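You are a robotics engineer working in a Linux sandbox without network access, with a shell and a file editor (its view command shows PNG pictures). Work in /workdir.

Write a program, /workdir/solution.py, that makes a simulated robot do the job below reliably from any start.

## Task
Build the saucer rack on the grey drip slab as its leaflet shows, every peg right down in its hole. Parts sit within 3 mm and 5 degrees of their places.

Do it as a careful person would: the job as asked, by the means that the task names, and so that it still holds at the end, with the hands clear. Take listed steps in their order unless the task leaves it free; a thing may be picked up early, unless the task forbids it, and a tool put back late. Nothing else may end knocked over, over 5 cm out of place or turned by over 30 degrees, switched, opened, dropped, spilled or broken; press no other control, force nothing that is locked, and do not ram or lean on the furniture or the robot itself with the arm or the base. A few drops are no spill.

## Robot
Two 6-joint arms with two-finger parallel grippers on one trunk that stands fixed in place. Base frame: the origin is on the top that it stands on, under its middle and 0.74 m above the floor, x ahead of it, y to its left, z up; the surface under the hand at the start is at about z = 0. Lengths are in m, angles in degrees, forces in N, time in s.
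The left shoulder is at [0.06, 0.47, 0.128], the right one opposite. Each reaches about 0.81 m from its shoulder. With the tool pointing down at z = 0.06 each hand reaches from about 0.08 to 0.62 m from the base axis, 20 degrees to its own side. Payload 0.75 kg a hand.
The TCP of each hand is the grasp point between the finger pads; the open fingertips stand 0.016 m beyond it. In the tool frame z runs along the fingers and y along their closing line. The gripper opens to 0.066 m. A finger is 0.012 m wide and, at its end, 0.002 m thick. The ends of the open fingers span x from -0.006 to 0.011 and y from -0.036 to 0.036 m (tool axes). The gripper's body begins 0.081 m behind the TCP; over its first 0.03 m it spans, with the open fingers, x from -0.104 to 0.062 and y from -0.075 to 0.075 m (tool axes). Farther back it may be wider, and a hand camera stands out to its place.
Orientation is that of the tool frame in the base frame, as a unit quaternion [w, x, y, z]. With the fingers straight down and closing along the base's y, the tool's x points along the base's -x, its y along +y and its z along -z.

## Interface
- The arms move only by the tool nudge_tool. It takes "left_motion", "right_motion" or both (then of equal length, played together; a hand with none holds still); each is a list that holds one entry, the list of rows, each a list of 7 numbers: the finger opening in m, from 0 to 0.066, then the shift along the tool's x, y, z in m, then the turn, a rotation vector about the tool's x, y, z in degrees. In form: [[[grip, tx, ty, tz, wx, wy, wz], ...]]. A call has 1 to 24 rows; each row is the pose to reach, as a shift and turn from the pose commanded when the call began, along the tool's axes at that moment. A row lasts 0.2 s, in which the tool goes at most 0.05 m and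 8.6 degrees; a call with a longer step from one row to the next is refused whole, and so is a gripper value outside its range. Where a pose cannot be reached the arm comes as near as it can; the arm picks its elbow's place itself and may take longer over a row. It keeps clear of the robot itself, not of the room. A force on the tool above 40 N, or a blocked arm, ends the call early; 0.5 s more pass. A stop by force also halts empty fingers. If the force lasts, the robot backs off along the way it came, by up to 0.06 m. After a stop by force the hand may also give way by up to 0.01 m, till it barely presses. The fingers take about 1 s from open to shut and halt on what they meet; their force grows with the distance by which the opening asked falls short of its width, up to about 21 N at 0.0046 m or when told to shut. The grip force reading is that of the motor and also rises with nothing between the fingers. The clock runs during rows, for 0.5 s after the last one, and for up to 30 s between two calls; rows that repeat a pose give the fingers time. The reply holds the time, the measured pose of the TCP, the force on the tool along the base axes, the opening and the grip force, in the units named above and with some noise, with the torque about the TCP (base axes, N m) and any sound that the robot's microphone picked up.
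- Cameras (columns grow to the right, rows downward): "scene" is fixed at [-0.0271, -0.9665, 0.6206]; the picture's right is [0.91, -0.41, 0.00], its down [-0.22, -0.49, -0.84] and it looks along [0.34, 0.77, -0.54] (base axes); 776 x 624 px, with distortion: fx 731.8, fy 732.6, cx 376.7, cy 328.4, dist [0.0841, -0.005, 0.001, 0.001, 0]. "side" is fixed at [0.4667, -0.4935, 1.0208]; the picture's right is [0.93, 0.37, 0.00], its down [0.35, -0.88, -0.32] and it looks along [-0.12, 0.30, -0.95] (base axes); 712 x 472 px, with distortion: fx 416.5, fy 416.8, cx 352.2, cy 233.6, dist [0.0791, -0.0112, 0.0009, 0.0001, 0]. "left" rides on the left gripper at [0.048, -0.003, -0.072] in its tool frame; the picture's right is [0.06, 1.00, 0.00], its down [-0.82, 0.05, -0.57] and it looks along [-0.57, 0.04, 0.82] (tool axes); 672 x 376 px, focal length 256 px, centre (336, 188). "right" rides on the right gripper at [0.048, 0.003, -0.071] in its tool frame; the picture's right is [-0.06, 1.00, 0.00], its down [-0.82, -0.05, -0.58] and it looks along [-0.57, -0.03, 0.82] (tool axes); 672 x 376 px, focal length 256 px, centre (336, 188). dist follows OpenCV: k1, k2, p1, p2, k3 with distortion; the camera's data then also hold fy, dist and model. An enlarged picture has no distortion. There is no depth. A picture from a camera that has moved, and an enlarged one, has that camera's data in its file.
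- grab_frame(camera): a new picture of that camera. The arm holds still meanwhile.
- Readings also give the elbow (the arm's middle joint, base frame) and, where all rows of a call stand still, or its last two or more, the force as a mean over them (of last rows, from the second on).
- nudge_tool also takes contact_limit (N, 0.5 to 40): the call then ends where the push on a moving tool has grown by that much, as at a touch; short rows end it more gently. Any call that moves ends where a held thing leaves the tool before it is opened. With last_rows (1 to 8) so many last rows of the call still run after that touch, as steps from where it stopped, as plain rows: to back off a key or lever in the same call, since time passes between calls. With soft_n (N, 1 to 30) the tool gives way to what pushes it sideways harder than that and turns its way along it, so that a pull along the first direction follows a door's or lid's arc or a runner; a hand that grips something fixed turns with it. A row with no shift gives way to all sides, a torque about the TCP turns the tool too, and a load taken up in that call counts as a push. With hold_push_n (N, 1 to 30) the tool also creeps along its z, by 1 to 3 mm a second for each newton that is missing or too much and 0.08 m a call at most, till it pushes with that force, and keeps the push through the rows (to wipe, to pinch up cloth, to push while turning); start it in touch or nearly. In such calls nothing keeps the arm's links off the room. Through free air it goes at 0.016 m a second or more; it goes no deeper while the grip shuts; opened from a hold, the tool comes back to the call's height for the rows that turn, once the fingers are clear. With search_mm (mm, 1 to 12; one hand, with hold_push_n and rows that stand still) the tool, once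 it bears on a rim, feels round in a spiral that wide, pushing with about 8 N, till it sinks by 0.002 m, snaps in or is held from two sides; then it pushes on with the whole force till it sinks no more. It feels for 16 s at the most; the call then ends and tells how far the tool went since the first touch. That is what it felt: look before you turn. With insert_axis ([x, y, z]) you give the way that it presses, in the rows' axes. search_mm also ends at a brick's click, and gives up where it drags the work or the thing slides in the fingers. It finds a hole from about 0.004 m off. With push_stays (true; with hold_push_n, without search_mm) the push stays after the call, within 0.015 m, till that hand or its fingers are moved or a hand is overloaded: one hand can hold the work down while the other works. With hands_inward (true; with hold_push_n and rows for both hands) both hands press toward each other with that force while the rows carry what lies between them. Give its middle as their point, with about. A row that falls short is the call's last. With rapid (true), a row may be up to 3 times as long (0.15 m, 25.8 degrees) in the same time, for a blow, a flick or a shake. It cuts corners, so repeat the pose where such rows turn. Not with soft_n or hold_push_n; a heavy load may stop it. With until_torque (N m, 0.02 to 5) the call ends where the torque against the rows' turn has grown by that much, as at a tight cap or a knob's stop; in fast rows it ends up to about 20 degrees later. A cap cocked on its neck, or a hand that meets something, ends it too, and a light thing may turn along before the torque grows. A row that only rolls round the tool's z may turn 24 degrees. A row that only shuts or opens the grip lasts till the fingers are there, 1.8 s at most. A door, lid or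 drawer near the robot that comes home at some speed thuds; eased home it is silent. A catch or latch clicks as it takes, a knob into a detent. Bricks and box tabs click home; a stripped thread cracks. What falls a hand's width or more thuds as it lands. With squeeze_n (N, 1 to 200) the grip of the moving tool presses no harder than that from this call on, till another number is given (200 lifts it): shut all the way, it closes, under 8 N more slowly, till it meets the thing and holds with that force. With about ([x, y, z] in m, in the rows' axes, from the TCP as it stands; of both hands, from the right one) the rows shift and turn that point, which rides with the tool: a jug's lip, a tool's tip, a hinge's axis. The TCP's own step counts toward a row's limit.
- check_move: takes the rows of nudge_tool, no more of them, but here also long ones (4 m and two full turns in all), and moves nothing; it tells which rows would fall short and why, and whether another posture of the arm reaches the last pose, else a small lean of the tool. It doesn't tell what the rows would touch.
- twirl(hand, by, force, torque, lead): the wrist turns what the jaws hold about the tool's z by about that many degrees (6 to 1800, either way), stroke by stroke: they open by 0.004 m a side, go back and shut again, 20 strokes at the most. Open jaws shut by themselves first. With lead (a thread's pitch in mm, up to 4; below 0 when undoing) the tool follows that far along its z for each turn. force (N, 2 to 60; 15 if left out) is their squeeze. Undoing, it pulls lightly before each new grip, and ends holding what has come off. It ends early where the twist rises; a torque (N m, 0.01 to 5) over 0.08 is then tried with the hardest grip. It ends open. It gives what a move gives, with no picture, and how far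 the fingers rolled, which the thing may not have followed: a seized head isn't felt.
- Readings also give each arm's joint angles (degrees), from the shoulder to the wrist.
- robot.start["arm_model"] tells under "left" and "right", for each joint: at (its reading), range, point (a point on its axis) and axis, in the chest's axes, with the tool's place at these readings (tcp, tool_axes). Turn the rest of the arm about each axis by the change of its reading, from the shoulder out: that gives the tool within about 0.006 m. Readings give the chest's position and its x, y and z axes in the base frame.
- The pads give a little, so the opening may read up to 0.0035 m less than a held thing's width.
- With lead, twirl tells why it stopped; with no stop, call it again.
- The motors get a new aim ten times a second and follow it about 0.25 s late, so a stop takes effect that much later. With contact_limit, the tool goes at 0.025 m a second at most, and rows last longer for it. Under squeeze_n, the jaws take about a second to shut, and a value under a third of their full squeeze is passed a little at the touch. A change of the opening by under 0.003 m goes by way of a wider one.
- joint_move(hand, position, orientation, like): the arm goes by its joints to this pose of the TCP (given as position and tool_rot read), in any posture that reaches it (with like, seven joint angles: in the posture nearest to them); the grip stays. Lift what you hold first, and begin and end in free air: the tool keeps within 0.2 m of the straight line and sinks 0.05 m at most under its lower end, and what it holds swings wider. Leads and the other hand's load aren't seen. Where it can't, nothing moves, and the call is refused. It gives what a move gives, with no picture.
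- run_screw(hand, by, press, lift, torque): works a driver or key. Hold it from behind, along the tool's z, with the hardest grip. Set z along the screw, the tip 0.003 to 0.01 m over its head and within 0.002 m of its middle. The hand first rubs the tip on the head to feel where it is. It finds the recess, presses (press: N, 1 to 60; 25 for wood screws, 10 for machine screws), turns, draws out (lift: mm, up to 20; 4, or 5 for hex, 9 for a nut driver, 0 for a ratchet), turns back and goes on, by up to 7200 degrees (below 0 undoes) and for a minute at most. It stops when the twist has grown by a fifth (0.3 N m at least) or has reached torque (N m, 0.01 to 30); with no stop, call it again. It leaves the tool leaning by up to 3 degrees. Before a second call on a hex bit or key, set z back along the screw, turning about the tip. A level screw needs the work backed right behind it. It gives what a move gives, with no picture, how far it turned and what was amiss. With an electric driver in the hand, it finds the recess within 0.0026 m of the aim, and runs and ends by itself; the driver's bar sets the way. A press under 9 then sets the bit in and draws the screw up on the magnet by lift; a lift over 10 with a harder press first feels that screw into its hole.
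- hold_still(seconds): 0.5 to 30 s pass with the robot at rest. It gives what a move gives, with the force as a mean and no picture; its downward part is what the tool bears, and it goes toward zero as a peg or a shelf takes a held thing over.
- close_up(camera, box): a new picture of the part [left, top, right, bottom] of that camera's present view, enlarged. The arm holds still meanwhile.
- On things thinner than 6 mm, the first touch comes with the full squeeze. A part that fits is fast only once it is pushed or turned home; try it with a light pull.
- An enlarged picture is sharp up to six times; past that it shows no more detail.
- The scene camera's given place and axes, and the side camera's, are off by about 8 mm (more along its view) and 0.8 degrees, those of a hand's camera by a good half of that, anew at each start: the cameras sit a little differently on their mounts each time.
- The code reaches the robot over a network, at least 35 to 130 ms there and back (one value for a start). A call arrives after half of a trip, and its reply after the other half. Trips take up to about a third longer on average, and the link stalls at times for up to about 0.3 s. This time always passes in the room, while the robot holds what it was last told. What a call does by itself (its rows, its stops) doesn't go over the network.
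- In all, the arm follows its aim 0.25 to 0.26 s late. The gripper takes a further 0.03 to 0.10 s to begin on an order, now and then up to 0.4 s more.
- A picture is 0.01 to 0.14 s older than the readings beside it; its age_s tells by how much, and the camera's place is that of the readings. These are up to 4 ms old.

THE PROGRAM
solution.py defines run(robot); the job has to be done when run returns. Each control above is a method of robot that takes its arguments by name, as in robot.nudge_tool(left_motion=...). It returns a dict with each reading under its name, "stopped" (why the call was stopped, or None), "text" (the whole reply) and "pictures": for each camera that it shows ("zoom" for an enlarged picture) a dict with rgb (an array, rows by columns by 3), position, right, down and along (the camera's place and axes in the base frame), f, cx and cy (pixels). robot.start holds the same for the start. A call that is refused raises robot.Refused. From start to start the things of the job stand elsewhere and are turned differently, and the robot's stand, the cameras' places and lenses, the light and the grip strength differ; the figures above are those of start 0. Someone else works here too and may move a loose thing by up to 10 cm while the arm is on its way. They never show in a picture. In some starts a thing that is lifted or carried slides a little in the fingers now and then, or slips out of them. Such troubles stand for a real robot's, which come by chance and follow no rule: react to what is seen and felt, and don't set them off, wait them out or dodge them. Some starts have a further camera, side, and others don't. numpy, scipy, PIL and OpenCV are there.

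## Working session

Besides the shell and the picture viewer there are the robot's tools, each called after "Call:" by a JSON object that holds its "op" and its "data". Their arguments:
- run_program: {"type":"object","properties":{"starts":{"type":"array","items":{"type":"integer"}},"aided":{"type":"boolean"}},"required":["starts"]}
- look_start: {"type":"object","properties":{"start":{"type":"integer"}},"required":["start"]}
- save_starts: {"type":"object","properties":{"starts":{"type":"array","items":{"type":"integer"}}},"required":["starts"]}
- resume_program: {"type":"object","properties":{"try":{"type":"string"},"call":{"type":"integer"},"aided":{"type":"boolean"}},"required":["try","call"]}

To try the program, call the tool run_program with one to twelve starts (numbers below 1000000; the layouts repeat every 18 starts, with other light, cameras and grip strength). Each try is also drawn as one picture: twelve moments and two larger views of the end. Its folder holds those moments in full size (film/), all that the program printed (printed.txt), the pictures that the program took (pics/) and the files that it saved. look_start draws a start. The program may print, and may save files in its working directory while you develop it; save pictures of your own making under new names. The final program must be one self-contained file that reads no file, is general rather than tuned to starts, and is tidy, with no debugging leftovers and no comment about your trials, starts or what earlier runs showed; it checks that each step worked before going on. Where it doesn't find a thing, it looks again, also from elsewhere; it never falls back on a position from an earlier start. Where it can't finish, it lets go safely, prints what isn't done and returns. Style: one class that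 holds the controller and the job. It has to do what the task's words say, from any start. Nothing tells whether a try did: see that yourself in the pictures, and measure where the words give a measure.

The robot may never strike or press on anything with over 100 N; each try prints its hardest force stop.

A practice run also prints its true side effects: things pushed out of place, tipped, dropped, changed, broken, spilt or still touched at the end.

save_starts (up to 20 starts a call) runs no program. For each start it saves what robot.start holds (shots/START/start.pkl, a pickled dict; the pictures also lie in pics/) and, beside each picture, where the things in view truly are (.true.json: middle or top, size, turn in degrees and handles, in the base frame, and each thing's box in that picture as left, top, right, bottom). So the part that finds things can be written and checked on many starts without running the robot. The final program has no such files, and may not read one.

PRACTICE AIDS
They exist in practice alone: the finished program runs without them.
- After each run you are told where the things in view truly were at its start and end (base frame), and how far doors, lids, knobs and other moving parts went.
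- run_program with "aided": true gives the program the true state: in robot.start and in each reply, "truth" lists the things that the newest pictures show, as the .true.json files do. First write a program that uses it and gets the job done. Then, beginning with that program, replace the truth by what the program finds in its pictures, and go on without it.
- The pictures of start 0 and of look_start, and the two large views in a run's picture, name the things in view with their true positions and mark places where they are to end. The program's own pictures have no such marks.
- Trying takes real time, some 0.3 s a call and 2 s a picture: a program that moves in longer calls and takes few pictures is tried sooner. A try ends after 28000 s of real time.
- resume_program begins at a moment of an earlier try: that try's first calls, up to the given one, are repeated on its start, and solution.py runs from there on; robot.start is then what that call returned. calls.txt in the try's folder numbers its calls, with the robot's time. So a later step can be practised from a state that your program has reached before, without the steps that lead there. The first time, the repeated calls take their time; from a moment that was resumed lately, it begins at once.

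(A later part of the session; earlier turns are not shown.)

```bash
cd /workdir && ls -la . src dev && wc -l src/*.py
```

```text
.:
total 536
drwxr-xr-x  9 agent agent   4096 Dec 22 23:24 .
drwxr-xr-x 22 root  root    4096 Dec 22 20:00 ..
-rw-r--r--  1 agent agent   6049 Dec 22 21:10 ba.py
-rw-r--r--  1 agent agent   2769 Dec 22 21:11 ba2.py
-rw-r--r--  1 agent agent    402 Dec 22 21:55 build.py
-rw-r--r--  1 agent agent  16790 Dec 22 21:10 cams.pkl
-rw-r--r--  1 agent agent 236918 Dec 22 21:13 cams2.pkl
-rw-r--r--  1 agent agent  86093 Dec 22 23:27 core.py
drwxr-xr-x  2 agent agent   4096 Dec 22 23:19 dev
-rw-r--r--  1 agent agent   1837 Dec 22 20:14 exp_base.py
-rw-r--r--  1 agent agent   2372 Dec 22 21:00 fing.pkl
-rw-r--r--  1 agent agent   3424 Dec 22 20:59 fing.py
-rw-r--r--  1 agent agent   1882 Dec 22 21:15 kfit.py
-rw-r--r--  1 agent agent   1523 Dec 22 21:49 kfit2.py
-rw-r--r--  1 agent agent   1384 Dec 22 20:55 kin.py
-rw-r--r--  1 agent agent    870 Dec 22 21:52 leaf.py
-rw-r--r--  1 agent agent   1214 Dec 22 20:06 ov.py
-rw-r--r--  1 agent agent    973 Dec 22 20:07 ov2.py
drwxr-xr-x  2 agent agent   4096 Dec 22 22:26 pics
drwxr-xr-x 11 agent agent   4096 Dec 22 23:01 runs
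drwxr-xr-x 20 agent agent   4096 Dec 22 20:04 shots
-rw-r--r--  1 agent agent  86093 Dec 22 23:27 solution.py
drwxr-xr-x  2 agent agent   4096 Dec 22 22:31 src
drwxr-xr-x  2 agent agent   4096 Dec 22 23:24 src_v1
drwxr-xr-x  3 agent agent   4096 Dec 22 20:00 start0
-rw-r--r--  1 agent agent    686 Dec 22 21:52 stiff.py
-rw-r--r--  1 agent agent   5756 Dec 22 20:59 vis.py

dev:
total 68
drwxr-xr-x 2 agent agent 4096 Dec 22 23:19 .
drwxr-xr-x 9 agent agent 4096 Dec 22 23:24 ..
-rw-r--r-- 1 agent agent 1415 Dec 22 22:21 ana1.py
-rw-r--r-- 1 agent agent 1016 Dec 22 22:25 ana2.py
-rw-r--r-- 1 agent agent  600 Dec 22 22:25 ana3.py
-rw-r--r-- 1 agent agent 1162 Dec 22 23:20 ana4.py
-rw-r--r-- 1 agent agent 1538 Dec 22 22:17 cover.py
-rw-r--r-- 1 agent agent 1735 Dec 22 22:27 det1.py
-rw-r--r-- 1 agent agent 3735 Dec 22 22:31 full.py
-rw-r--r-- 1 agent agent  686 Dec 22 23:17 held1.py
-rw-r--r-- 1 agent agent  354 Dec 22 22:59 mont.py
-rw-r--r-- 1 agent agent 1918 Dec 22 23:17 off.py
-rw-r--r-- 1 agent agent 3085 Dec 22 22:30 plan1.py
-rw-r--r-- 1 agent agent  738 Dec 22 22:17 rec.py
-rw-r--r-- 1 agent agent 1038 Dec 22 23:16 replay.py
-rw-r--r-- 1 agent agent 2053 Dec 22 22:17 t1.py
-rw-r--r-- 1 agent agent 1161 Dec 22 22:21 t2.py

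src:
total 100
drwxr-xr-x 2 agent agent  4096 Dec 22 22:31 .
drwxr-xr-x 9 agent agent  4096 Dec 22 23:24 ..
-rw-r--r-- 1 agent agent 36492 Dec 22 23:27 a_base.py
-rw-r--r-- 1 agent agent 10722 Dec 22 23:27 b_class.py
-rw-r--r-- 1 agent agent  7503 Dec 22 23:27 c_see.py
-rw-r--r-- 1 agent agent 10190 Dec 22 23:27 d_find.py
-rw-r--r-- 1 agent agent  9018 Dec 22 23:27 e_plan.py
-rw-r--r-- 1 agent agent 12162 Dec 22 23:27 f_job.py
  728 src/a_base.py
  198 src/b_class.py
  133 src/c_see.py
  186 src/d_find.py
  162 src/e_plan.py
  247 src/f_job.py
 1654 total
```

```bash
cd /workdir && cat src/a_base.py
```

```text
"""Builds the saucer rack: rails, short pegs, tall pegs, handle bars, teaspoon holder.

The hand camera's pictures are matched with edge models of the parts. One Kalman filter holds the
poses of all parts and the calibration of the arms, so every move is planned in the true frame.
Poses are 4 x 4 matrices, lengths are in metres and angles in radians.
"""
from contextlib import suppress
from functools import cache
from itertools import combinations, islice
from operator import itemgetter
from types import SimpleNamespace as Record

import cv2
import numpy as np
from scipy import ndimage
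from scipy.spatial import ConvexHull
from scipy.spatial.transform import Rotation

MM = 0.001
DEG = np.pi / 180
UP = np.array([0.0, 0.0, 1.0])

# Kinds of edge: outlines of wood, of the slab and of the peg holder, rims of holes, outlines of wood
# in the hand's shadow and of the fingers. BARE is the colour of the empty table.
WOOD, SLATE, TEAL, HOLE, SHADED, DARK, BARE = range(7)
# By how many pixels each kind of edge seems to lie outside its true place, and how sharp it is.
EDGE_BIAS = np.array([-0.2, -0.2, -0.45, -0.23, -0.1])
EDGE_WIDTH = np.array([0.5, 1.2, 0.8, 0.5, 0.5]) * MM
# What one picture cannot tell about a part: shift, turn and a common offset of its edges in pixels.
MODEL_ERROR = np.array([0.1 * MM] * 3 + [0.05 * DEG] * 3 + [0.15])

# The rack, in the slab's frame (x towards the ring). A part's origin is the middle of its underside.
SLAB_TOP = 12 * MM
RAIL_X, RAIL_Y = -36 * MM, 40 * MM
RING_X = 116 * MM
SHORT_HOLES = (-40 * MM, 0.0, 40 * MM)
TALL_HOLES = (-80 * MM, 80 * MM)
SHOULDER = 100 * MM
HOLDER_HOLES = [(44 * MM * i, 22 * MM * j, 6 * MM) for i in range(-2, 3) for j in (-1, 1)]
# Where a part takes the foot or the hole of the next one.
SOCKETS = {"rail": [(x, 0, 0) for x in SHORT_HOLES + TALL_HOLES], "tall peg": [(0, 0, SHOULDER)]}
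COUNTS = {"holder": 1, "rail": 2, "cup": 1, "bar": 2, "tall peg": 4, "short peg": 6}

# boxes: (low corner, high corner); rods: (x, y, foot, top, radius, chamfer below, chamfer above);
# holes: (x, z, radius); all in mm.
SHAPES = {
    "slab": Record(edge=SLATE, boxes=[((-157.75, -61.65, 2.3), (157.75, 61.65, 10.05))], rods=[], holes=[]),
    "pins": Record(edge=WOOD, boxes=[], holes=[],
                   rods=[(x, y, 12, 26, 4, 0, 1.1) for x in (-139, 67) for y in (-40, 40)]),
    "holder": Record(edge=TEAL, boxes=[((-106, -39.9, 0), (106, 39.9, 21.8))], rods=[], holes=[]),
    "rail": Record(edge=WOOD, boxes=[((-114, -11.05, 0), (114, 11.05, 17.85))], rods=[],
                   holes=[(x, 17.85, 5.45) for x in (-80, -40, 0, 40, 80)]
                   + [(x, 17.85, 4.65) for x in (-103, 103)]),
    "bar": Record(edge=WOOD, boxes=[((-53.75, -8.65, 0.2), (53.75, 8.65, 11.8))], rods=[],
                  holes=[(x, 12, 4) for x in (-40, 40)]),
    "short peg": Record(edge=WOOD, boxes=[], holes=[], rods=[(0, 0, 0, 70, 5, 1.4, 1.4)]),
    "tall peg": Record(edge=WOOD, boxes=[], holes=[],
                       rods=[(0, 0, 0, 100, 5, 1.4, 0.5), (0, 0, 100, 112, 3, 0, 1.2)]),
    "cup": Record(edge=WOOD, boxes=[], holes=[], rods=[(0, 0, 0, 80, 27, 0.5, 1.0)]),
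}

# The hand in the tool frame, in mm. For a finger, y counts outwards from its gripping face.
OPEN = 0.066
FINGER_EDGES = [((7.15, 2.83, 16), (12.0, 11.8, -6.5), (1, 1, 0)),
                ((7.15, -0.08, 16), (-2.4, -0.11, 16), (0, -1, 1)),
                ((-2.4, -0.11, 16), (-15.8, 3.63, -20.8), (-1, -1, 0))]
FINGER_HULLS = [
    [(7.2, 0, 16), (7.2, 2.9, 16), (-2.4, 0, 16), (-2.4, 2.9, 16), (16, 4, -25), (16, 19.2, -25),
     (-19.2, 4.5, -30), (-19.2, 21, -30)],
    [(16, 4, -25), (16, 22, -25), (22, 5, -33), (22, 24, -33), (27, 6, -42), (27, 26, -42),
     (25, 7, -55), (25, 26, -55), (-19.2, 4.5, -30), (-19.2, 22, -30), (-32, 7, -60), (-32, 26, -60)]]
HAND_BOXES = [((-34, -58, -82), (22, 58, -58)), ((-36, -76, -130), (22, 76, -76)),
              ((-108, -26, -165), (-30, 26, -80)), ((20, -13, -94), (66, 16, -62)),
              ((-38, -38, -235), (38, 38, -130))]
PAD = np.array([2, 0, 11]) * MM
CAMERA_SPOT = np.array([48, 0, -71]) * MM

# How the parts are handled, in mm. width: between the fingers; depth: how far a part sinks onto its
# seat; feet: the holes or the foot that must meet it; points: where to hold it; core: a line inside
# it; aside: how far beside its seat the hand stops to look.
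HANDLING = {
    "rail": Record(width=22, depth=14, feet=(-103, 103), aside=0, core=((-100, 0, 14), (100, 0, 14)),
                   points=[(x, 0, 9) for x in (0, 20, -20, 45, -45)]),
    "short peg": Record(width=10, depth=18, feet=(0,), aside=30, core=((0, 0, 25), (0, 0, 60)),
                        points=[(0, 0, 56), (0, 0, 63), (0, 0, 46)]),
    "tall peg": Record(width=10, depth=18, feet=(0,), aside=30, core=((0, 0, 78), (0, 0, 100)),
                       points=[(0, 0, 78), (0, 0, 92), (0, 0, 60)]),
    "bar": Record(width=18, depth=12, feet=(-40, 40), aside=55, core=((-30, 0, 6), (30, 0, 6)),
                  points=[(x, 0, 7.5) for x in (0, 15, -15)]),
    "cup": Record(width=54, depth=6, feet=(0,), aside=0, core=((0, 0, 30), (0, 0, 70)),
                  points=[(0, 0, 62), (0, 0, 50)]),
}
PITCHES = np.array([0, 10, -10, 18, -18, 25, -25, 32, 38, -35, 45, -45, 55, -55, 65, 90]) * DEG
# How a part enters its seat: the point that is centred (0 is its first foot, 1 its last), and the
# heights of its feet in mm before and after that. A bar takes one tip first, since tips can give way.
LEVEL_ENTRY = [(0.5, 3, -6)]
BAR_ENTRY = [(0, (3, 10), (-4, 3)), (1, (-4, 3), -5)]
# Sideways offsets in mm for one attempt after the other to find a seat.
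OFFSETS = [(0, 0), (0, 0), (0.9, 0), (-0.9, 0), (0, 0.9), (0, -0.9)]
# The cost of a grip above which a part is first moved to a better place.
AWKWARD = 6.0
MOST_STEPS = 45

# How far each joint trails its aim through friction, before it is learnt, and the play of the tool.
DEAD_BAND = np.array([0.27, 0.55, 0.45, 0.13, 0.08, 0.25]) * DEG
ARM_PLAY = np.array([0.4 * MM] * 3 + [0.12 * DEG] * 3)

# Standard deviations of a part's pose: found on the table, sitting in a seat, and added at each step.
ON_TABLE = np.array([5 * MM, 5 * MM, 0.05 * MM, 0.02 * DEG, 0.02 * DEG, 3 * DEG])
SEATED = np.array([0.6 * MM, 0.6 * MM, 0.15 * MM, 0.1 * DEG, 0.1 * DEG, 0.4 * DEG])
DRIFT = np.array([0.15 * MM, 0.15 * MM, 0.03 * MM, 0.02 * DEG, 0.02 * DEG, 0.05 * DEG])
# The same for a held part, in the tool's axes: just gripped, after a slip, and without one.
GRIPPED = np.array([0.7 * MM, 0.6 * MM, 0.7 * MM, 1.0 * DEG, 1.2 * DEG, 0.7 * DEG])
SLIPPED = np.array([1.2 * MM, 0.3 * MM, 1.5 * MM, 0.4 * DEG, 1.5 * DEG, 0.3 * DEG])
CREEP = np.array([0.15 * MM, 0.1 * MM, 0.4 * MM, 0.15 * DEG, 0.4 * DEG, 0.1 * DEG])

# Where a hand looks from: x, y, z, then yaw and pitch in degrees. The second round of the search
# looks from other sides and farther out.
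SEARCH = [[(0.24, -0.21, 0.31, 0, 3), (0.22, -0.05, 0.28, 20, 12), (0.33, -0.04, 0.27, 60, 20),
           (0.28, -0.15, 0.27, 90, 10), (0.22, -0.30, 0.28, 90, 0), (0.38, -0.14, 0.27, 0, 15),
           (0.38, -0.30, 0.30, 0, 12), (0.42, -0.48, 0.30, 0, 10), (0.27, -0.33, 0.30, -90, 0),
           (0.27, -0.47, 0.30, 0, 0), (0.17, -0.22, 0.30, 0, -15)],
          [(0.27, -0.24, 0.27, 0, 0), (0.16, -0.10, 0.28, 90, 10), (0.15, 0.0, 0.27, 60, 25),
           (0.28, 0.0, 0.26, 75, 28), (0.38, -0.08, 0.26, 45, 25), (0.40, -0.22, 0.27, 70, 10),
           (0.43, -0.36, 0.29, -30, 10), (0.36, -0.50, 0.29, -60, 10), (0.24, -0.55, 0.30, -60, 0),
           (0.22, -0.34, 0.27, -70, -5), (0.18, -0.26, 0.27, 110, 0), (0.33, -0.20, 0.25, -60, 0)]]
LEFT_VIEWS = [(0.24, 0.10, 0.27, -90, 12), (0.20, 0.06, 0.25, -45, 10), (0.36, 0.10, 0.25, -110, 10),
              (0.30, 0.10, 0.22, -20, 15)]
INSPECTION = [(-0.03, 0.0, 0.22, 0, 5), (0.0, 0.06, 0.22, -90, 5), (0.0, -0.06, 0.22, 90, 5)]

# The part of the table that is searched, as a grid of points.
CELL = 2 * MM
CELLS = np.moveaxis(np.mgrid[0:0.72:CELL, -0.7:0.3:CELL, 0:1], 0, -1)[:, :, 0]


# ---------------------------------------------------------------- poses

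def turn(vector):
    """The rotation matrix of a rotation vector."""
    return cv2.Rodrigues(np.asarray(vector, float))[0]


def nearest_rotation(matrix):
    return Rotation.from_matrix(matrix).as_matrix()


def pose(position=(0, 0, 0), rotation=None):
    result = np.eye(4)
    result[:3, 3] = position
    if rotation is not None:
        result[:3, :3] = rotation
    return result


def flat(x, y, z=0.0, yaw=0.0):
    """An upright pose."""
    return pose((x, y, z), turn(yaw * UP))


def inverse(frame):
    return pose(-frame[:3, :3].T @ frame[:3, 3], frame[:3, :3].T)


def apply(frame, points):
    return np.asarray(points) @ frame[:3, :3].T + frame[:3, 3]


def shifted(frame, shift):
    return pose(frame[:3, 3] + shift, frame[:3, :3])


def from_step(step):
    """The pose given by a shift and a rotation vector."""
    return pose(step[:3], turn(step[3:]))


def to_step(frame):
    return np.r_[frame[:3, 3], Rotation.from_matrix(frame[:3, :3]).as_rotvec()]


def adjoint(frame):
    """Turns a small step in a frame's own axes into a shift of the world's origin and a turn."""
    result = np.kron(np.eye(2), frame[:3, :3])
    result[:3, 3:] = np.cross(frame[:3, 3], frame[:3, :3].T).T
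    return result


def between(start, end, share):
    return start @ from_step(share * to_step(inverse(start) @ end))


def apart(first, second):
    """The distance and the angle between two poses."""
    step = to_step(inverse(first) @ second)
    return np.linalg.norm(step[:3]), np.linalg.norm(step[3:])


def heading(frame):
    return np.arctan2(frame[1, 0], frame[0, 0])


def lean_of(frame):
    return np.arccos(np.clip(frame[2, 2], -1, 1))


def pointing_down(yaw, pitch=0.0, roll=0.0):
    """A tool orientation. The camera looks towards yaw; a positive pitch swings the fingers that way."""
    return turn(yaw * UP) @ np.diag([-1.0, 1.0, -1.0]) @ turn([0, -pitch, 0]) @ turn([roll, 0, 0])


def spread(shift, angle):
    """Six standard deviations from shifts in mm and angles in degrees (each one value or three)."""
    return np.r_[np.broadcast_to(shift, 3) * MM, np.broadcast_to(angle, 3) * DEG]


# ---------------------------------------------------------------- kinematics

def forward(arm, joints):
    """The tool's pose relative to the shoulder, and the direction and a point of each joint axis."""
    links = (0 * UP, arm.upper, 0 * UP, arm.fore * UP, 0 * UP, arm.hand * UP)
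    rotation, point, axes, points = np.eye(3), np.zeros(3), [], []
    for angle, axis, link in zip(joints, np.eye(3)[[2, 1, 1, 2, 1, 2]], links):
        axes.append(rotation @ axis)
        points.append(point)
        rotation = rotation @ turn(angle * axis)
        point = point + rotation @ link
    return pose(point, rotation), np.array(axes), np.array(points)


def backward(arm, tool):
    """The elbow-up joint angles for a tool pose relative to the shoulder, or None if too far."""
    wrist = tool[:3, 3] - arm.hand * tool[:3, 2]
    upper, span = np.linalg.norm(arm.upper), np.linalg.norm(wrist)
    cosine = (span ** 2 - upper ** 2 - arm.fore ** 2) / (2 * upper * arm.fore)
    if abs(cosine) > 1:
        return None
    bend, crank = np.arccos(cosine), np.arctan2(arm.upper[0], arm.upper[2])
    waist = np.arctan2(wrist[1], wrist[0])
    shoulder = (np.arctan2(np.hypot(wrist[0], wrist[1]), wrist[2]) - crank
                - np.arctan2(arm.fore * np.sin(bend), upper + arm.fore * cosine))
    rest = (turn(waist * UP) @ turn([0, shoulder + bend + crank, 0])).T @ tool[:3, :3]
    return np.array([waist, shoulder, bend + crank, np.arctan2(rest[1, 2], rest[0, 2]),
                     np.arccos(np.clip(rest[2, 2], -1, 1)), np.arctan2(rest[2, 1], -rest[2, 0])])


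def row_lengths(path, tool_of):
    """The length of each step of a joint path, as a share of the longest row that the robot takes."""
    tools = [tool_of(joints) for joints in path]
    return np.array([np.max(np.divide(apart(a, b), (0.048, 8.3 * DEG))) for a, b in zip(tools, tools[1:])])


def paced(path, tool_of, speed):
    """Joint positions along a path, one for each row, easing in and out. Speed 1 is nearly the top."""
    along = np.r_[0, np.cumsum(row_lengths(path, tool_of) + 1e-9)]
    rows = np.arange(int(along[-1] / (0.85 * speed)) + 3) + 1
    steps = np.minimum(np.minimum(rows / 2, rows[::-1] / 3), 1)
    marks = np.cumsum(steps) / steps.sum() * along[-1]
    return np.transpose([np.interp(marks, along, column) for column in np.transpose(path)])


def within_row_limits(path, tool_of):
    """The path after its first point, with steps that are too long for a row split up."""
    return [point for a, b, length in zip(path, path[1:], row_lengths(path, tool_of))
            for point in np.linspace(a, b, int(length) + 2)[1:]]


# ---------------------------------------------------------------- shapes

@cache
def bounds(kind):
    """The low and the high corner of a box around a part."""
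    shape = SHAPES[kind]
    corners = [corner for box in shape.boxes for corner in box]
    for x, y, foot, top, radius, _, _ in shape.rods:
        corners += [(x - radius, y - radius, foot), (x + radius, y + radius, top)]
    return np.min(corners, 0) * MM, np.max(corners, 0) * MM


def box_outline(eye, low, high, kind, step):
    """Samples (points, tangents, outward directions, kinds) on the outline of a box seen from eye."""
    corners, pieces = np.array([low, high]), []
    for along in range(3):
        b, c = (along + 1) % 3, (along + 2) % 3
        count = max(2, int((high[along] - low[along]) / step))
        for i, j in ((0, 0), (0, 1), (1, 0), (1, 1)):
            out = np.zeros(3)
            out[b], out[c] = 2 * i - 1, 2 * j - 1
            if ((eye[b] - corners[i, b]) * out[b] > 0) == ((eye[c] - corners[j, c]) * out[c] > 0):
                continue
            points = np.zeros((count, 3))
            points[:, along] = np.linspace(low[along] + 3 * MM, high[along] - 3 * MM, count)
            points[:, b], points[:, c] = corners[i, b], corners[j, c]
            pieces.append((points, np.tile(np.eye(3)[along], (count, 1)), np.tile(out, (count, 1)),
                           np.full(count, kind)))
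    return pieces


def circle(centre, radius, count, kind):
    angles = (np.arange(count) + 0.5) * 2 * np.pi / count
    out = np.c_[np.cos(angles), np.sin(angles), np.zeros(count)]
    return centre + radius * out, np.cross(UP, out), out, np.full(count, kind)


def rod_outline(eye, rod, step):
    """Samples on the outline of an upright wooden rod with chamfered ends."""
    x, y, foot, top, radius, below, above = rod
    towards, pieces = eye[:2] - (x, y), []
    distance = np.linalg.norm(towards)
    if distance > 1.05 * radius:
        count = max(2, int((top - foot) / step))
        heights = foot + below + (np.arange(count) + 0.5) / count * (top - foot - below - above)
        for side in (-1, 1):
            angle = np.arctan2(towards[1], towards[0]) + side * np.arccos(radius / distance)
< truncated lines 314-439 >
...1)) / 3, 2, 0)
    cases = [kinds == WOOD, kinds == SLATE, kinds == TEAL]
    signal = np.select(cases, [warm / 0.1, -warm / 0.06, green / 0.07], -light / 0.12)
    fall = signal[:, 2:-4] - signal[:, 4:-2]
    fall = np.where(kinds == SLATE, (fall + signal[:, 1:-5] - signal[:, 5:-1]) / 2, fall)
    fall = np.where(kinds == SHADED, np.maximum(fall, (warm[:, 2:-4] - warm[:, 4:-2]) / 0.1), fall)
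    hue_in, hue_out = (warm / light)[:, :-6], (warm / light)[:, 6:]
    light_in, green_in = light[:, :-6], green[:, :-6]
    likely = np.select(
        cases + [kinds == HOLE, kinds == SHADED],
        [(hue_in > 0.15) & (hue_out < 0.6 * hue_in),
         (hue_in < -0.06) & (hue_out > -0.07) & (hue_out < 0.12) & (light_in > 0.33) & (green_in < 0.06),
         (green_in > 0.12 * light_in) & (hue_out < 0.15), hue_out > 0.2,
         (light_in < 0.45) | (hue_in > 0.15)],
        (light_in < 0.5) & (hue_in < 0.1))
    steps = steps[3:-3]
    peak = np.zeros(fall.shape, bool)
    peak[:, 1:-1] = (fall[:, 1:-1] >= fall[:, :-2]) & (fall[:, 1:-1] > fall[:, 2:])
    score = np.where(peak & likely & (fall > 0.25) & (np.abs(steps) <= reach + 0.5),
                     np.minimum(fall, 1.5 + 0.1 * fall) * np.exp(-0.5 * (steps / reach) ** 2), 0)
    rows, best = np.arange(len(pixels)), np.clip(score.argmax(1), 1, len(steps) - 2)
    a, b, c = fall[rows, best - 1], fall[rows, best], fall[rows, best + 1]
    offsets = steps[best] + np.clip(0.5 * (a - c) / np.minimum(a - 2 * b + c, -1e-6), -0.5, 0.5)
    return offsets, np.where(score[rows, best] > 0, np.minimum(b, 1.0), 0.0)


def silhouette(view, bodies):
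    """The pixels that convex bodies cover, with a margin. Their corners are in the camera frame."""
    mask = np.zeros(view.size[::-1], np.uint8)
    for corners in bodies:
        pixels = np.clip(project(view, corners), -9e3, 9e3)
        cv2.fillConvexPoly(mask, cv2.convexHull(pixels.astype(np.int32)), 1)
    width = 2 * int(3 + view.focal / 130) + 1
    return cv2.dilate(mask, np.ones((width, width), np.uint8)) > 0


def in_sight(view, pixels, hidden):
    """Which pixels lie in the picture and outside a mask of hidden ones."""
    column, row = np.moveaxis(np.clip(np.rint(pixels), 0, view.size - 1).astype(int), -1, 0)
    return ((pixels > 4) & (pixels < view.size - 5)).all(-1) & ~hidden[row, column]


def in_shadow(points, kinds):
    """The kinds of edge for samples on a held part, given in the tool's frame."""
    deep = (points[..., 2] < 8 * MM) & (np.linalg.norm(points, axis=-1) < 60 * MM)
    return np.where(deep & (kinds == WOOD), SHADED, kinds)


def find_slip(view, mount, kind, local):
    """The held part's pose after the slide and pivot that explain a view best, and what they gain."""
    seen = inverse(mount) @ local
    points, tangents, outward, kinds = outline(kind, inverse(seen)[:3, 3], np.ptp(bounds(kind), 0).max() / 50)
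    normals = edge_normals(view, apply(seen, points), tangents @ seen[:3, :3].T, outward @ seen[:3, :3].T)[1]
    slides = np.mgrid[-6:7:2, 0:1, -14:15].reshape(3, -1).T * MM
    best, still = (-np.inf, None), 0
    for pivot in np.arange(-14, 15) * DEG:
        turned = pose(PAD) @ from_step([0, 0, 0, 0, pivot, 0]) @ pose(-PAD) @ local
        moved = apply(turned, points) + slides[:, None]
        ahead = apply(inverse(mount), moved)
        pixels, margin = project(view, ahead), normals * 0.8 * MM * view.focal / ahead[..., 2:]
        inner, outer = sample(view.channels, pixels - margin), sample(view.channels, pixels + margin)
        warmer, darker = (inner - outer)[..., 0] / 0.12, (outer - inner)[..., 2] / 0.15
        role = in_shadow(moved, kinds)
        edge = np.select([role == WOOD, role == HOLE], [warmer, darker], np.maximum(warmer, darker))
        empty = (role != HOLE) & (inner[..., 2] > 0.45) & (inner[..., 0] < 0.08 * inner[..., 2])
        scores = (np.where(empty, -1, np.clip(edge, 0, 1)) * in_sight(view, pixels, view.covered)).sum(1)
        scores -= np.abs(slides / MM) @ (0.5, 0, 0.15) + 0.15 * abs(pivot) / DEG
        still = still if pivot else scores[len(slides) // 2]
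        if scores.max() > best[0]:
            best = scores.max(), shifted(turned, slides[scores.argmax()])
    return best[1], best[0] - still


def fit_mount(view, given, gap):
    """The camera's true pose on the hand, from the fingers' outlines, and the share of them found."""
    pieces = []
    for side in (-1, 1):
        for (start, end, out), count in zip(FINGER_EDGES, (24, 8, 24)):
            start, end = finger_points([start, end], gap, side)
            margin = 2 * MM / np.linalg.norm(end - start)
            pieces.append((np.linspace(start, end, 101)[np.linspace(100 * margin, 100 - 100 * margin,
                                                                    count).astype(int)],
                           np.tile(end - start, (count, 1)), np.tile(out, (count, 1)) * [1, side, 1]))
    points, tangents, outward = (np.concatenate(column) for column in zip(*pieces))

    def seen_from(mount):
        local = apply(inverse(mount), points)
        return (local, *edge_normals(view, local, tangents @ mount[:3, :3], outward @ mount[:3, :3]))

    local, _, normals = seen_from(given)
    shifts = np.mgrid[-12:13:1.5, -12:13:1.5, -15:16:3].reshape(3, -1).T * MM
    pixels = project(view, local - (shifts @ given[:3, :3])[:, None])
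    light = np.clip(view.channels[..., 2], 0.3, 0.55)
    contrast = sum(sample(light, pixels + d * normals) - sample(light, pixels - d * normals) for d in (3, 6))
    step = np.r_[shifts[contrast.sum(1).argmax()] @ given[:3, :3], 0, 0, 0]
    for reach in (10, 7, 4, 3, 2, 2):
        local, pixels, normals = seen_from(given @ from_step(step))
        offsets, strength = find_edges(view, pixels, normals, np.full(len(pixels), DARK), reach)
        slopes = pixel_slopes(view, local, normals)
        jacobian = -np.c_[slopes, np.cross(local, slopes)]
        weighted = jacobian.T * strength / (1 + (3 * offsets / reach) ** 2) / 0.3 ** 2
        prior = np.diag(spread(5, 0.35) ** -2.0)
        step += np.linalg.solve(weighted @ jacobian + prior, weighted @ offsets - prior @ step)
    return given @ from_step(step), np.mean((strength > 0) & (np.abs(offsets) < 1))


# ---------------------------------------------------------------- maps of the table

def beyond_footprint(kind, points):
    """How far points, given in a part's frame, lie outside the area that it stands on."""
    half = bounds(kind)[1][:2]
    if SHAPES[kind].boxes:
        return (np.abs(points[..., :2]) - half).max(-1)
    return np.linalg.norm(points[..., :2], axis=-1) - half[0]


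def kernel_offsets(kind):
    """The offsets of the cells of a map that a part and its surroundings can cover."""
    size = int(np.linalg.norm(bounds(kind)[1][:2]) / CELL) + 6
    return np.moveaxis(np.mgrid[-size:size + 1, -size:size + 1], 0, -1) * CELL


def best_footprint(share, kind):
    """The place on a map that a part's footprint fits best, and the contrast with its surroundings."""
    offsets, best = kernel_offsets(kind), (-np.inf, None)
    for yaw in np.arange(0, np.pi, 2.5 * DEG) if SHAPES[kind].boxes else [0.0]:
        beyond = beyond_footprint(kind, offsets @ turn(yaw * UP)[:2, :2])
        inner, ring = beyond < 0, (beyond > 3 * MM) & (beyond < 10 * MM)
        kernel = np.float32(inner / inner.sum() - 0.7 * ring / ring.sum())
        scores = cv2.filter2D(np.float32(share), -1, kernel, borderType=cv2.BORDER_CONSTANT)
        if scores.max() > best[0]:
            best = scores.max(), flat(*CELLS[np.unravel_index(scores.argmax(), scores.shape)][:2], 0, yaw)
    return best


def poses_along(points, kind):
    """The poses in which a part could lie along a heap of points."""
    middle = points.mean(0)
    axis = np.linalg.svd(points - middle, full_matrices=False)[2][0]
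    middle = middle + axis * np.percentile((points - middle) @ axis, [2, 98]).mean()
    side = np.cross(UP + 1e-6, axis)
    side /= np.linalg.norm(side)
    lying = pose(middle, np.c_[axis, side, np.cross(axis, side)])
    turns = [(0, 0, 0), (90, 0, 0)] if SHAPES[kind].boxes else [(0, 90, 0), (0, -90, 0)]
    return [lying @ pose(rotation=turn(np.array(angles) * DEG)) @ pose(-np.mean(bounds(kind), 0))
            for angles in turns]


def triangulate(first, second):
    """The points in the room where the features of two views agree."""
    pairs = cv2.BFMatcher().knnMatch(first.codes, second.codes, k=2)
    best = np.array([(a.queryIdx, a.trainIdx) for a, b in pairs if a.distance < 0.8 * b.distance], int)
    a, b = first.rays[best.reshape(-1, 2)[:, 0]], second.rays[best.reshape(-1, 2)[:, 1]]
    normal, baseline = np.cross(a, b), second.eye - first.eye
    sine = np.linalg.norm(normal, axis=1) + 1e-9
    depth = (np.cross(baseline, b) * normal).sum(1) / sine ** 2
    good = (sine > 0.15) & (np.abs(normal @ baseline) < 2.5 * MM * sine) & (depth > 0.1) & (depth < 0.7)
    return first.eye + a[good] * depth[good, None]


def leaning_card(points):
    """The corners of a solid around the leaning card that most of these points lie on, or None."""
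    terms = np.c_[np.ones(len(points)), points[:, 1:]]
    trios = np.random.default_rng(0).integers(len(points), size=(400, 3))
    planes = (np.linalg.pinv(terms[trios]) @ points[trios, :1])[..., 0]
    near = (np.abs(planes @ terms.T - points[:, 0]) < 3 * MM) & (np.abs(planes[:, 2:] - 0.7) < 0.6)
    on_card = near[near.sum(1).argmax()]
    if on_card.sum() < 12:
        return None
    plane = np.linalg.lstsq(terms[on_card], points[on_card, 0], rcond=None)[0]
    low, high = points[on_card].min(0) - 0.025, points[on_card].max(0) + 0.025
    return np.array([(x, y, z) for y in (low[1], high[1]) for z in (0, max(high[2], 0.2))
                     for x in (plane @ (1, y, z), high[0] + 0.2)])


# ---------------------------------------------------------------- solids

def solid(corners):
    """A convex solid as the planes of its faces and points along its edges."""
    hull = ConvexHull(corners)
    edges = {tuple(sorted(np.delete(face, k)))
             for index, face in enumerate(hull.simplices) for k in range(3)
             if hull.equations[index, :3] @ hull.equations[hull.neighbors[index, k], :3] < 0.999}
    points = [np.linspace(a, b, 2 + int(np.linalg.norm(b - a) / (8 * MM))) for a, b in hull.points[list(edges)]]
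    return Record(planes=np.unique(hull.equations.round(5), axis=0),
                  points=np.unique(np.concatenate(points).round(5), axis=0))


def block(low, high):
    return [(x, y, z) for x in (low[0], high[0]) for y in (low[1], high[1]) for z in (low[2], high[2])]


def prism(x, y, foot, top, radius, sides=8):
    rim = circle(np.array([x, y, 0.0]), radius / np.cos(np.pi / sides), sides, WOOD)[0]
    return np.r_[rim + foot * UP, rim + top * UP]


@cache
def part_solids(kind):
    shape = SHAPES[kind]
    corners = [block(*box) for box in shape.boxes]
    corners += [prism(*rod[:5], sides=16 if rod[4] > 10 else 8) for rod in shape.rods]
    if kind == "slab":
        corners = [block((-158, -62, 0), (158, 62, 12)), prism(RING_X / MM, 0, 12, 18, 32)]
    return [solid(np.array(points) * MM) for points in corners]


@cache
def hand_solids(gap_mm):
    return ([solid(finger_points(hull, gap_mm * MM, side)) for side in (-1, 1) for hull in FINGER_HULLS]
            + [solid(np.array(block(*box)) * MM) for box in HAND_BOXES])


def joined(placed):
    """One body made of (pose, solids) pairs."""
    planes = [piece.planes @ inverse(frame) for frame, pieces in placed for piece in pieces]
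    return Record(planes=np.concatenate(planes), starts=np.cumsum([0] + [len(rows) for rows in planes[:-1]]),
                  points=np.concatenate([apply(frame, piece.points) for frame, pieces in placed
                                         for piece in pieces]))


def nearest(body, points):
    """A lower bound for the distance of points from a body; negative for a point inside it."""
    heights = body.planes[:, :3] @ points.T + body.planes[:, 3:]
    return np.maximum.reduceat(heights, body.starts).min(initial=np.inf)


def clearance(hand, tool, room):
    """The gap between a body that rides on the tool and the room, at a pose of the tool."""
    own, others = apply(tool, hand.points), apply(inverse(tool), room.points)
    close = ((others > hand.points.min(0) - 0.03) & (others < hand.points.max(0) + 0.03)).all(1)
    lowest = own[np.argsort(own[:, 2])[:250]]
    return min(nearest(hand, others[close]), nearest(room, lowest), lowest[0, 2] + 4 * MM)


# ---------------------------------------------------------------- grips

def opening(kind):
    return min((HANDLING[kind].width + 12) * MM, OPEN)


def feet_of(kind):
    return np.outer(HANDLING[kind].feet, (MM, 0, 0))


@cache
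def twins(kind, with_flips=False):
    """The turns that leave a part looking the same: about its upright axis, or also end over end."""
    turns = [flat(0, 0, 0, yaw) for yaw in np.arange(0, 360, 180 if SHAPES[kind].boxes else 15) * DEG]
    if with_flips and kind in ("rail", "bar", "short peg"):
        flip = from_step([0, 0, sum(bounds(kind))[2], np.pi, 0, 0])
        turns += [flip @ twin for twin in turns]
    return turns


@cache
def holds(kind):
    """The tool's possible poses in a part's frame, with their costs, cheapest first."""
    result = []
    for rank, point in enumerate(np.array(HANDLING[kind].points) * MM):
        for pitch in PITCHES:
            hold = pose(point - pointing_down(0, pitch) @ PAD, pointing_down(0, pitch))
            cost = 0.3 * rank + 2 * abs(pitch)
            if "peg" in kind:
                foot = inverse(hold)[:3, 3] - CAMERA_SPOT
                cost += 3 * (pitch < 0) + 3 * (np.arctan2(-foot[0], foot[2]) < 4 * DEG)
            result.append((cost, hold))
    return sorted(result, key=lambda pair: pair[0])


def above_floor(tool, place, kind):
    """A tool pose, raised so that the fingertips stay above whatever a part at this place lies on."""
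    floor = min(apply(place, piece.points)[:, 2].min() for piece in part_solids(kind))
    tips = apply(tool, np.array(FINGER_HULLS[0][:4]) * MM)[:, 2].min()
    return shifted(tool, max(0, floor + 1.5 * MM - tips) * UP)


def new_seat(kind, parent, local, depth, facing=None):
    """A place for a part. Where there is a choice, the fingers close across the facing direction."""
    return Record(kind=kind, parent=parent, local=local, depth=depth * MM, facing=facing)


def leaflet_steps():
    """The kind and the place on the slab of each part, in the order of the leaflet."""
    sides = (RAIL_Y, -RAIL_Y)
    steps = [("rail", flat(RAIL_X, y, SLAB_TOP)) for y in sides]
    for kind, holes in (("short peg", SHORT_HOLES), ("tall peg", TALL_HOLES)):
        steps += [(kind, flat(RAIL_X + x, y, SLAB_TOP)) for y in sides for x in holes]
    steps += [("bar", flat(RAIL_X + x, 0, SLAB_TOP + SHOULDER, 90 * DEG)) for x in TALL_HOLES]
    return steps + [("cup", flat(RING_X, 0, SLAB_TOP))]
```

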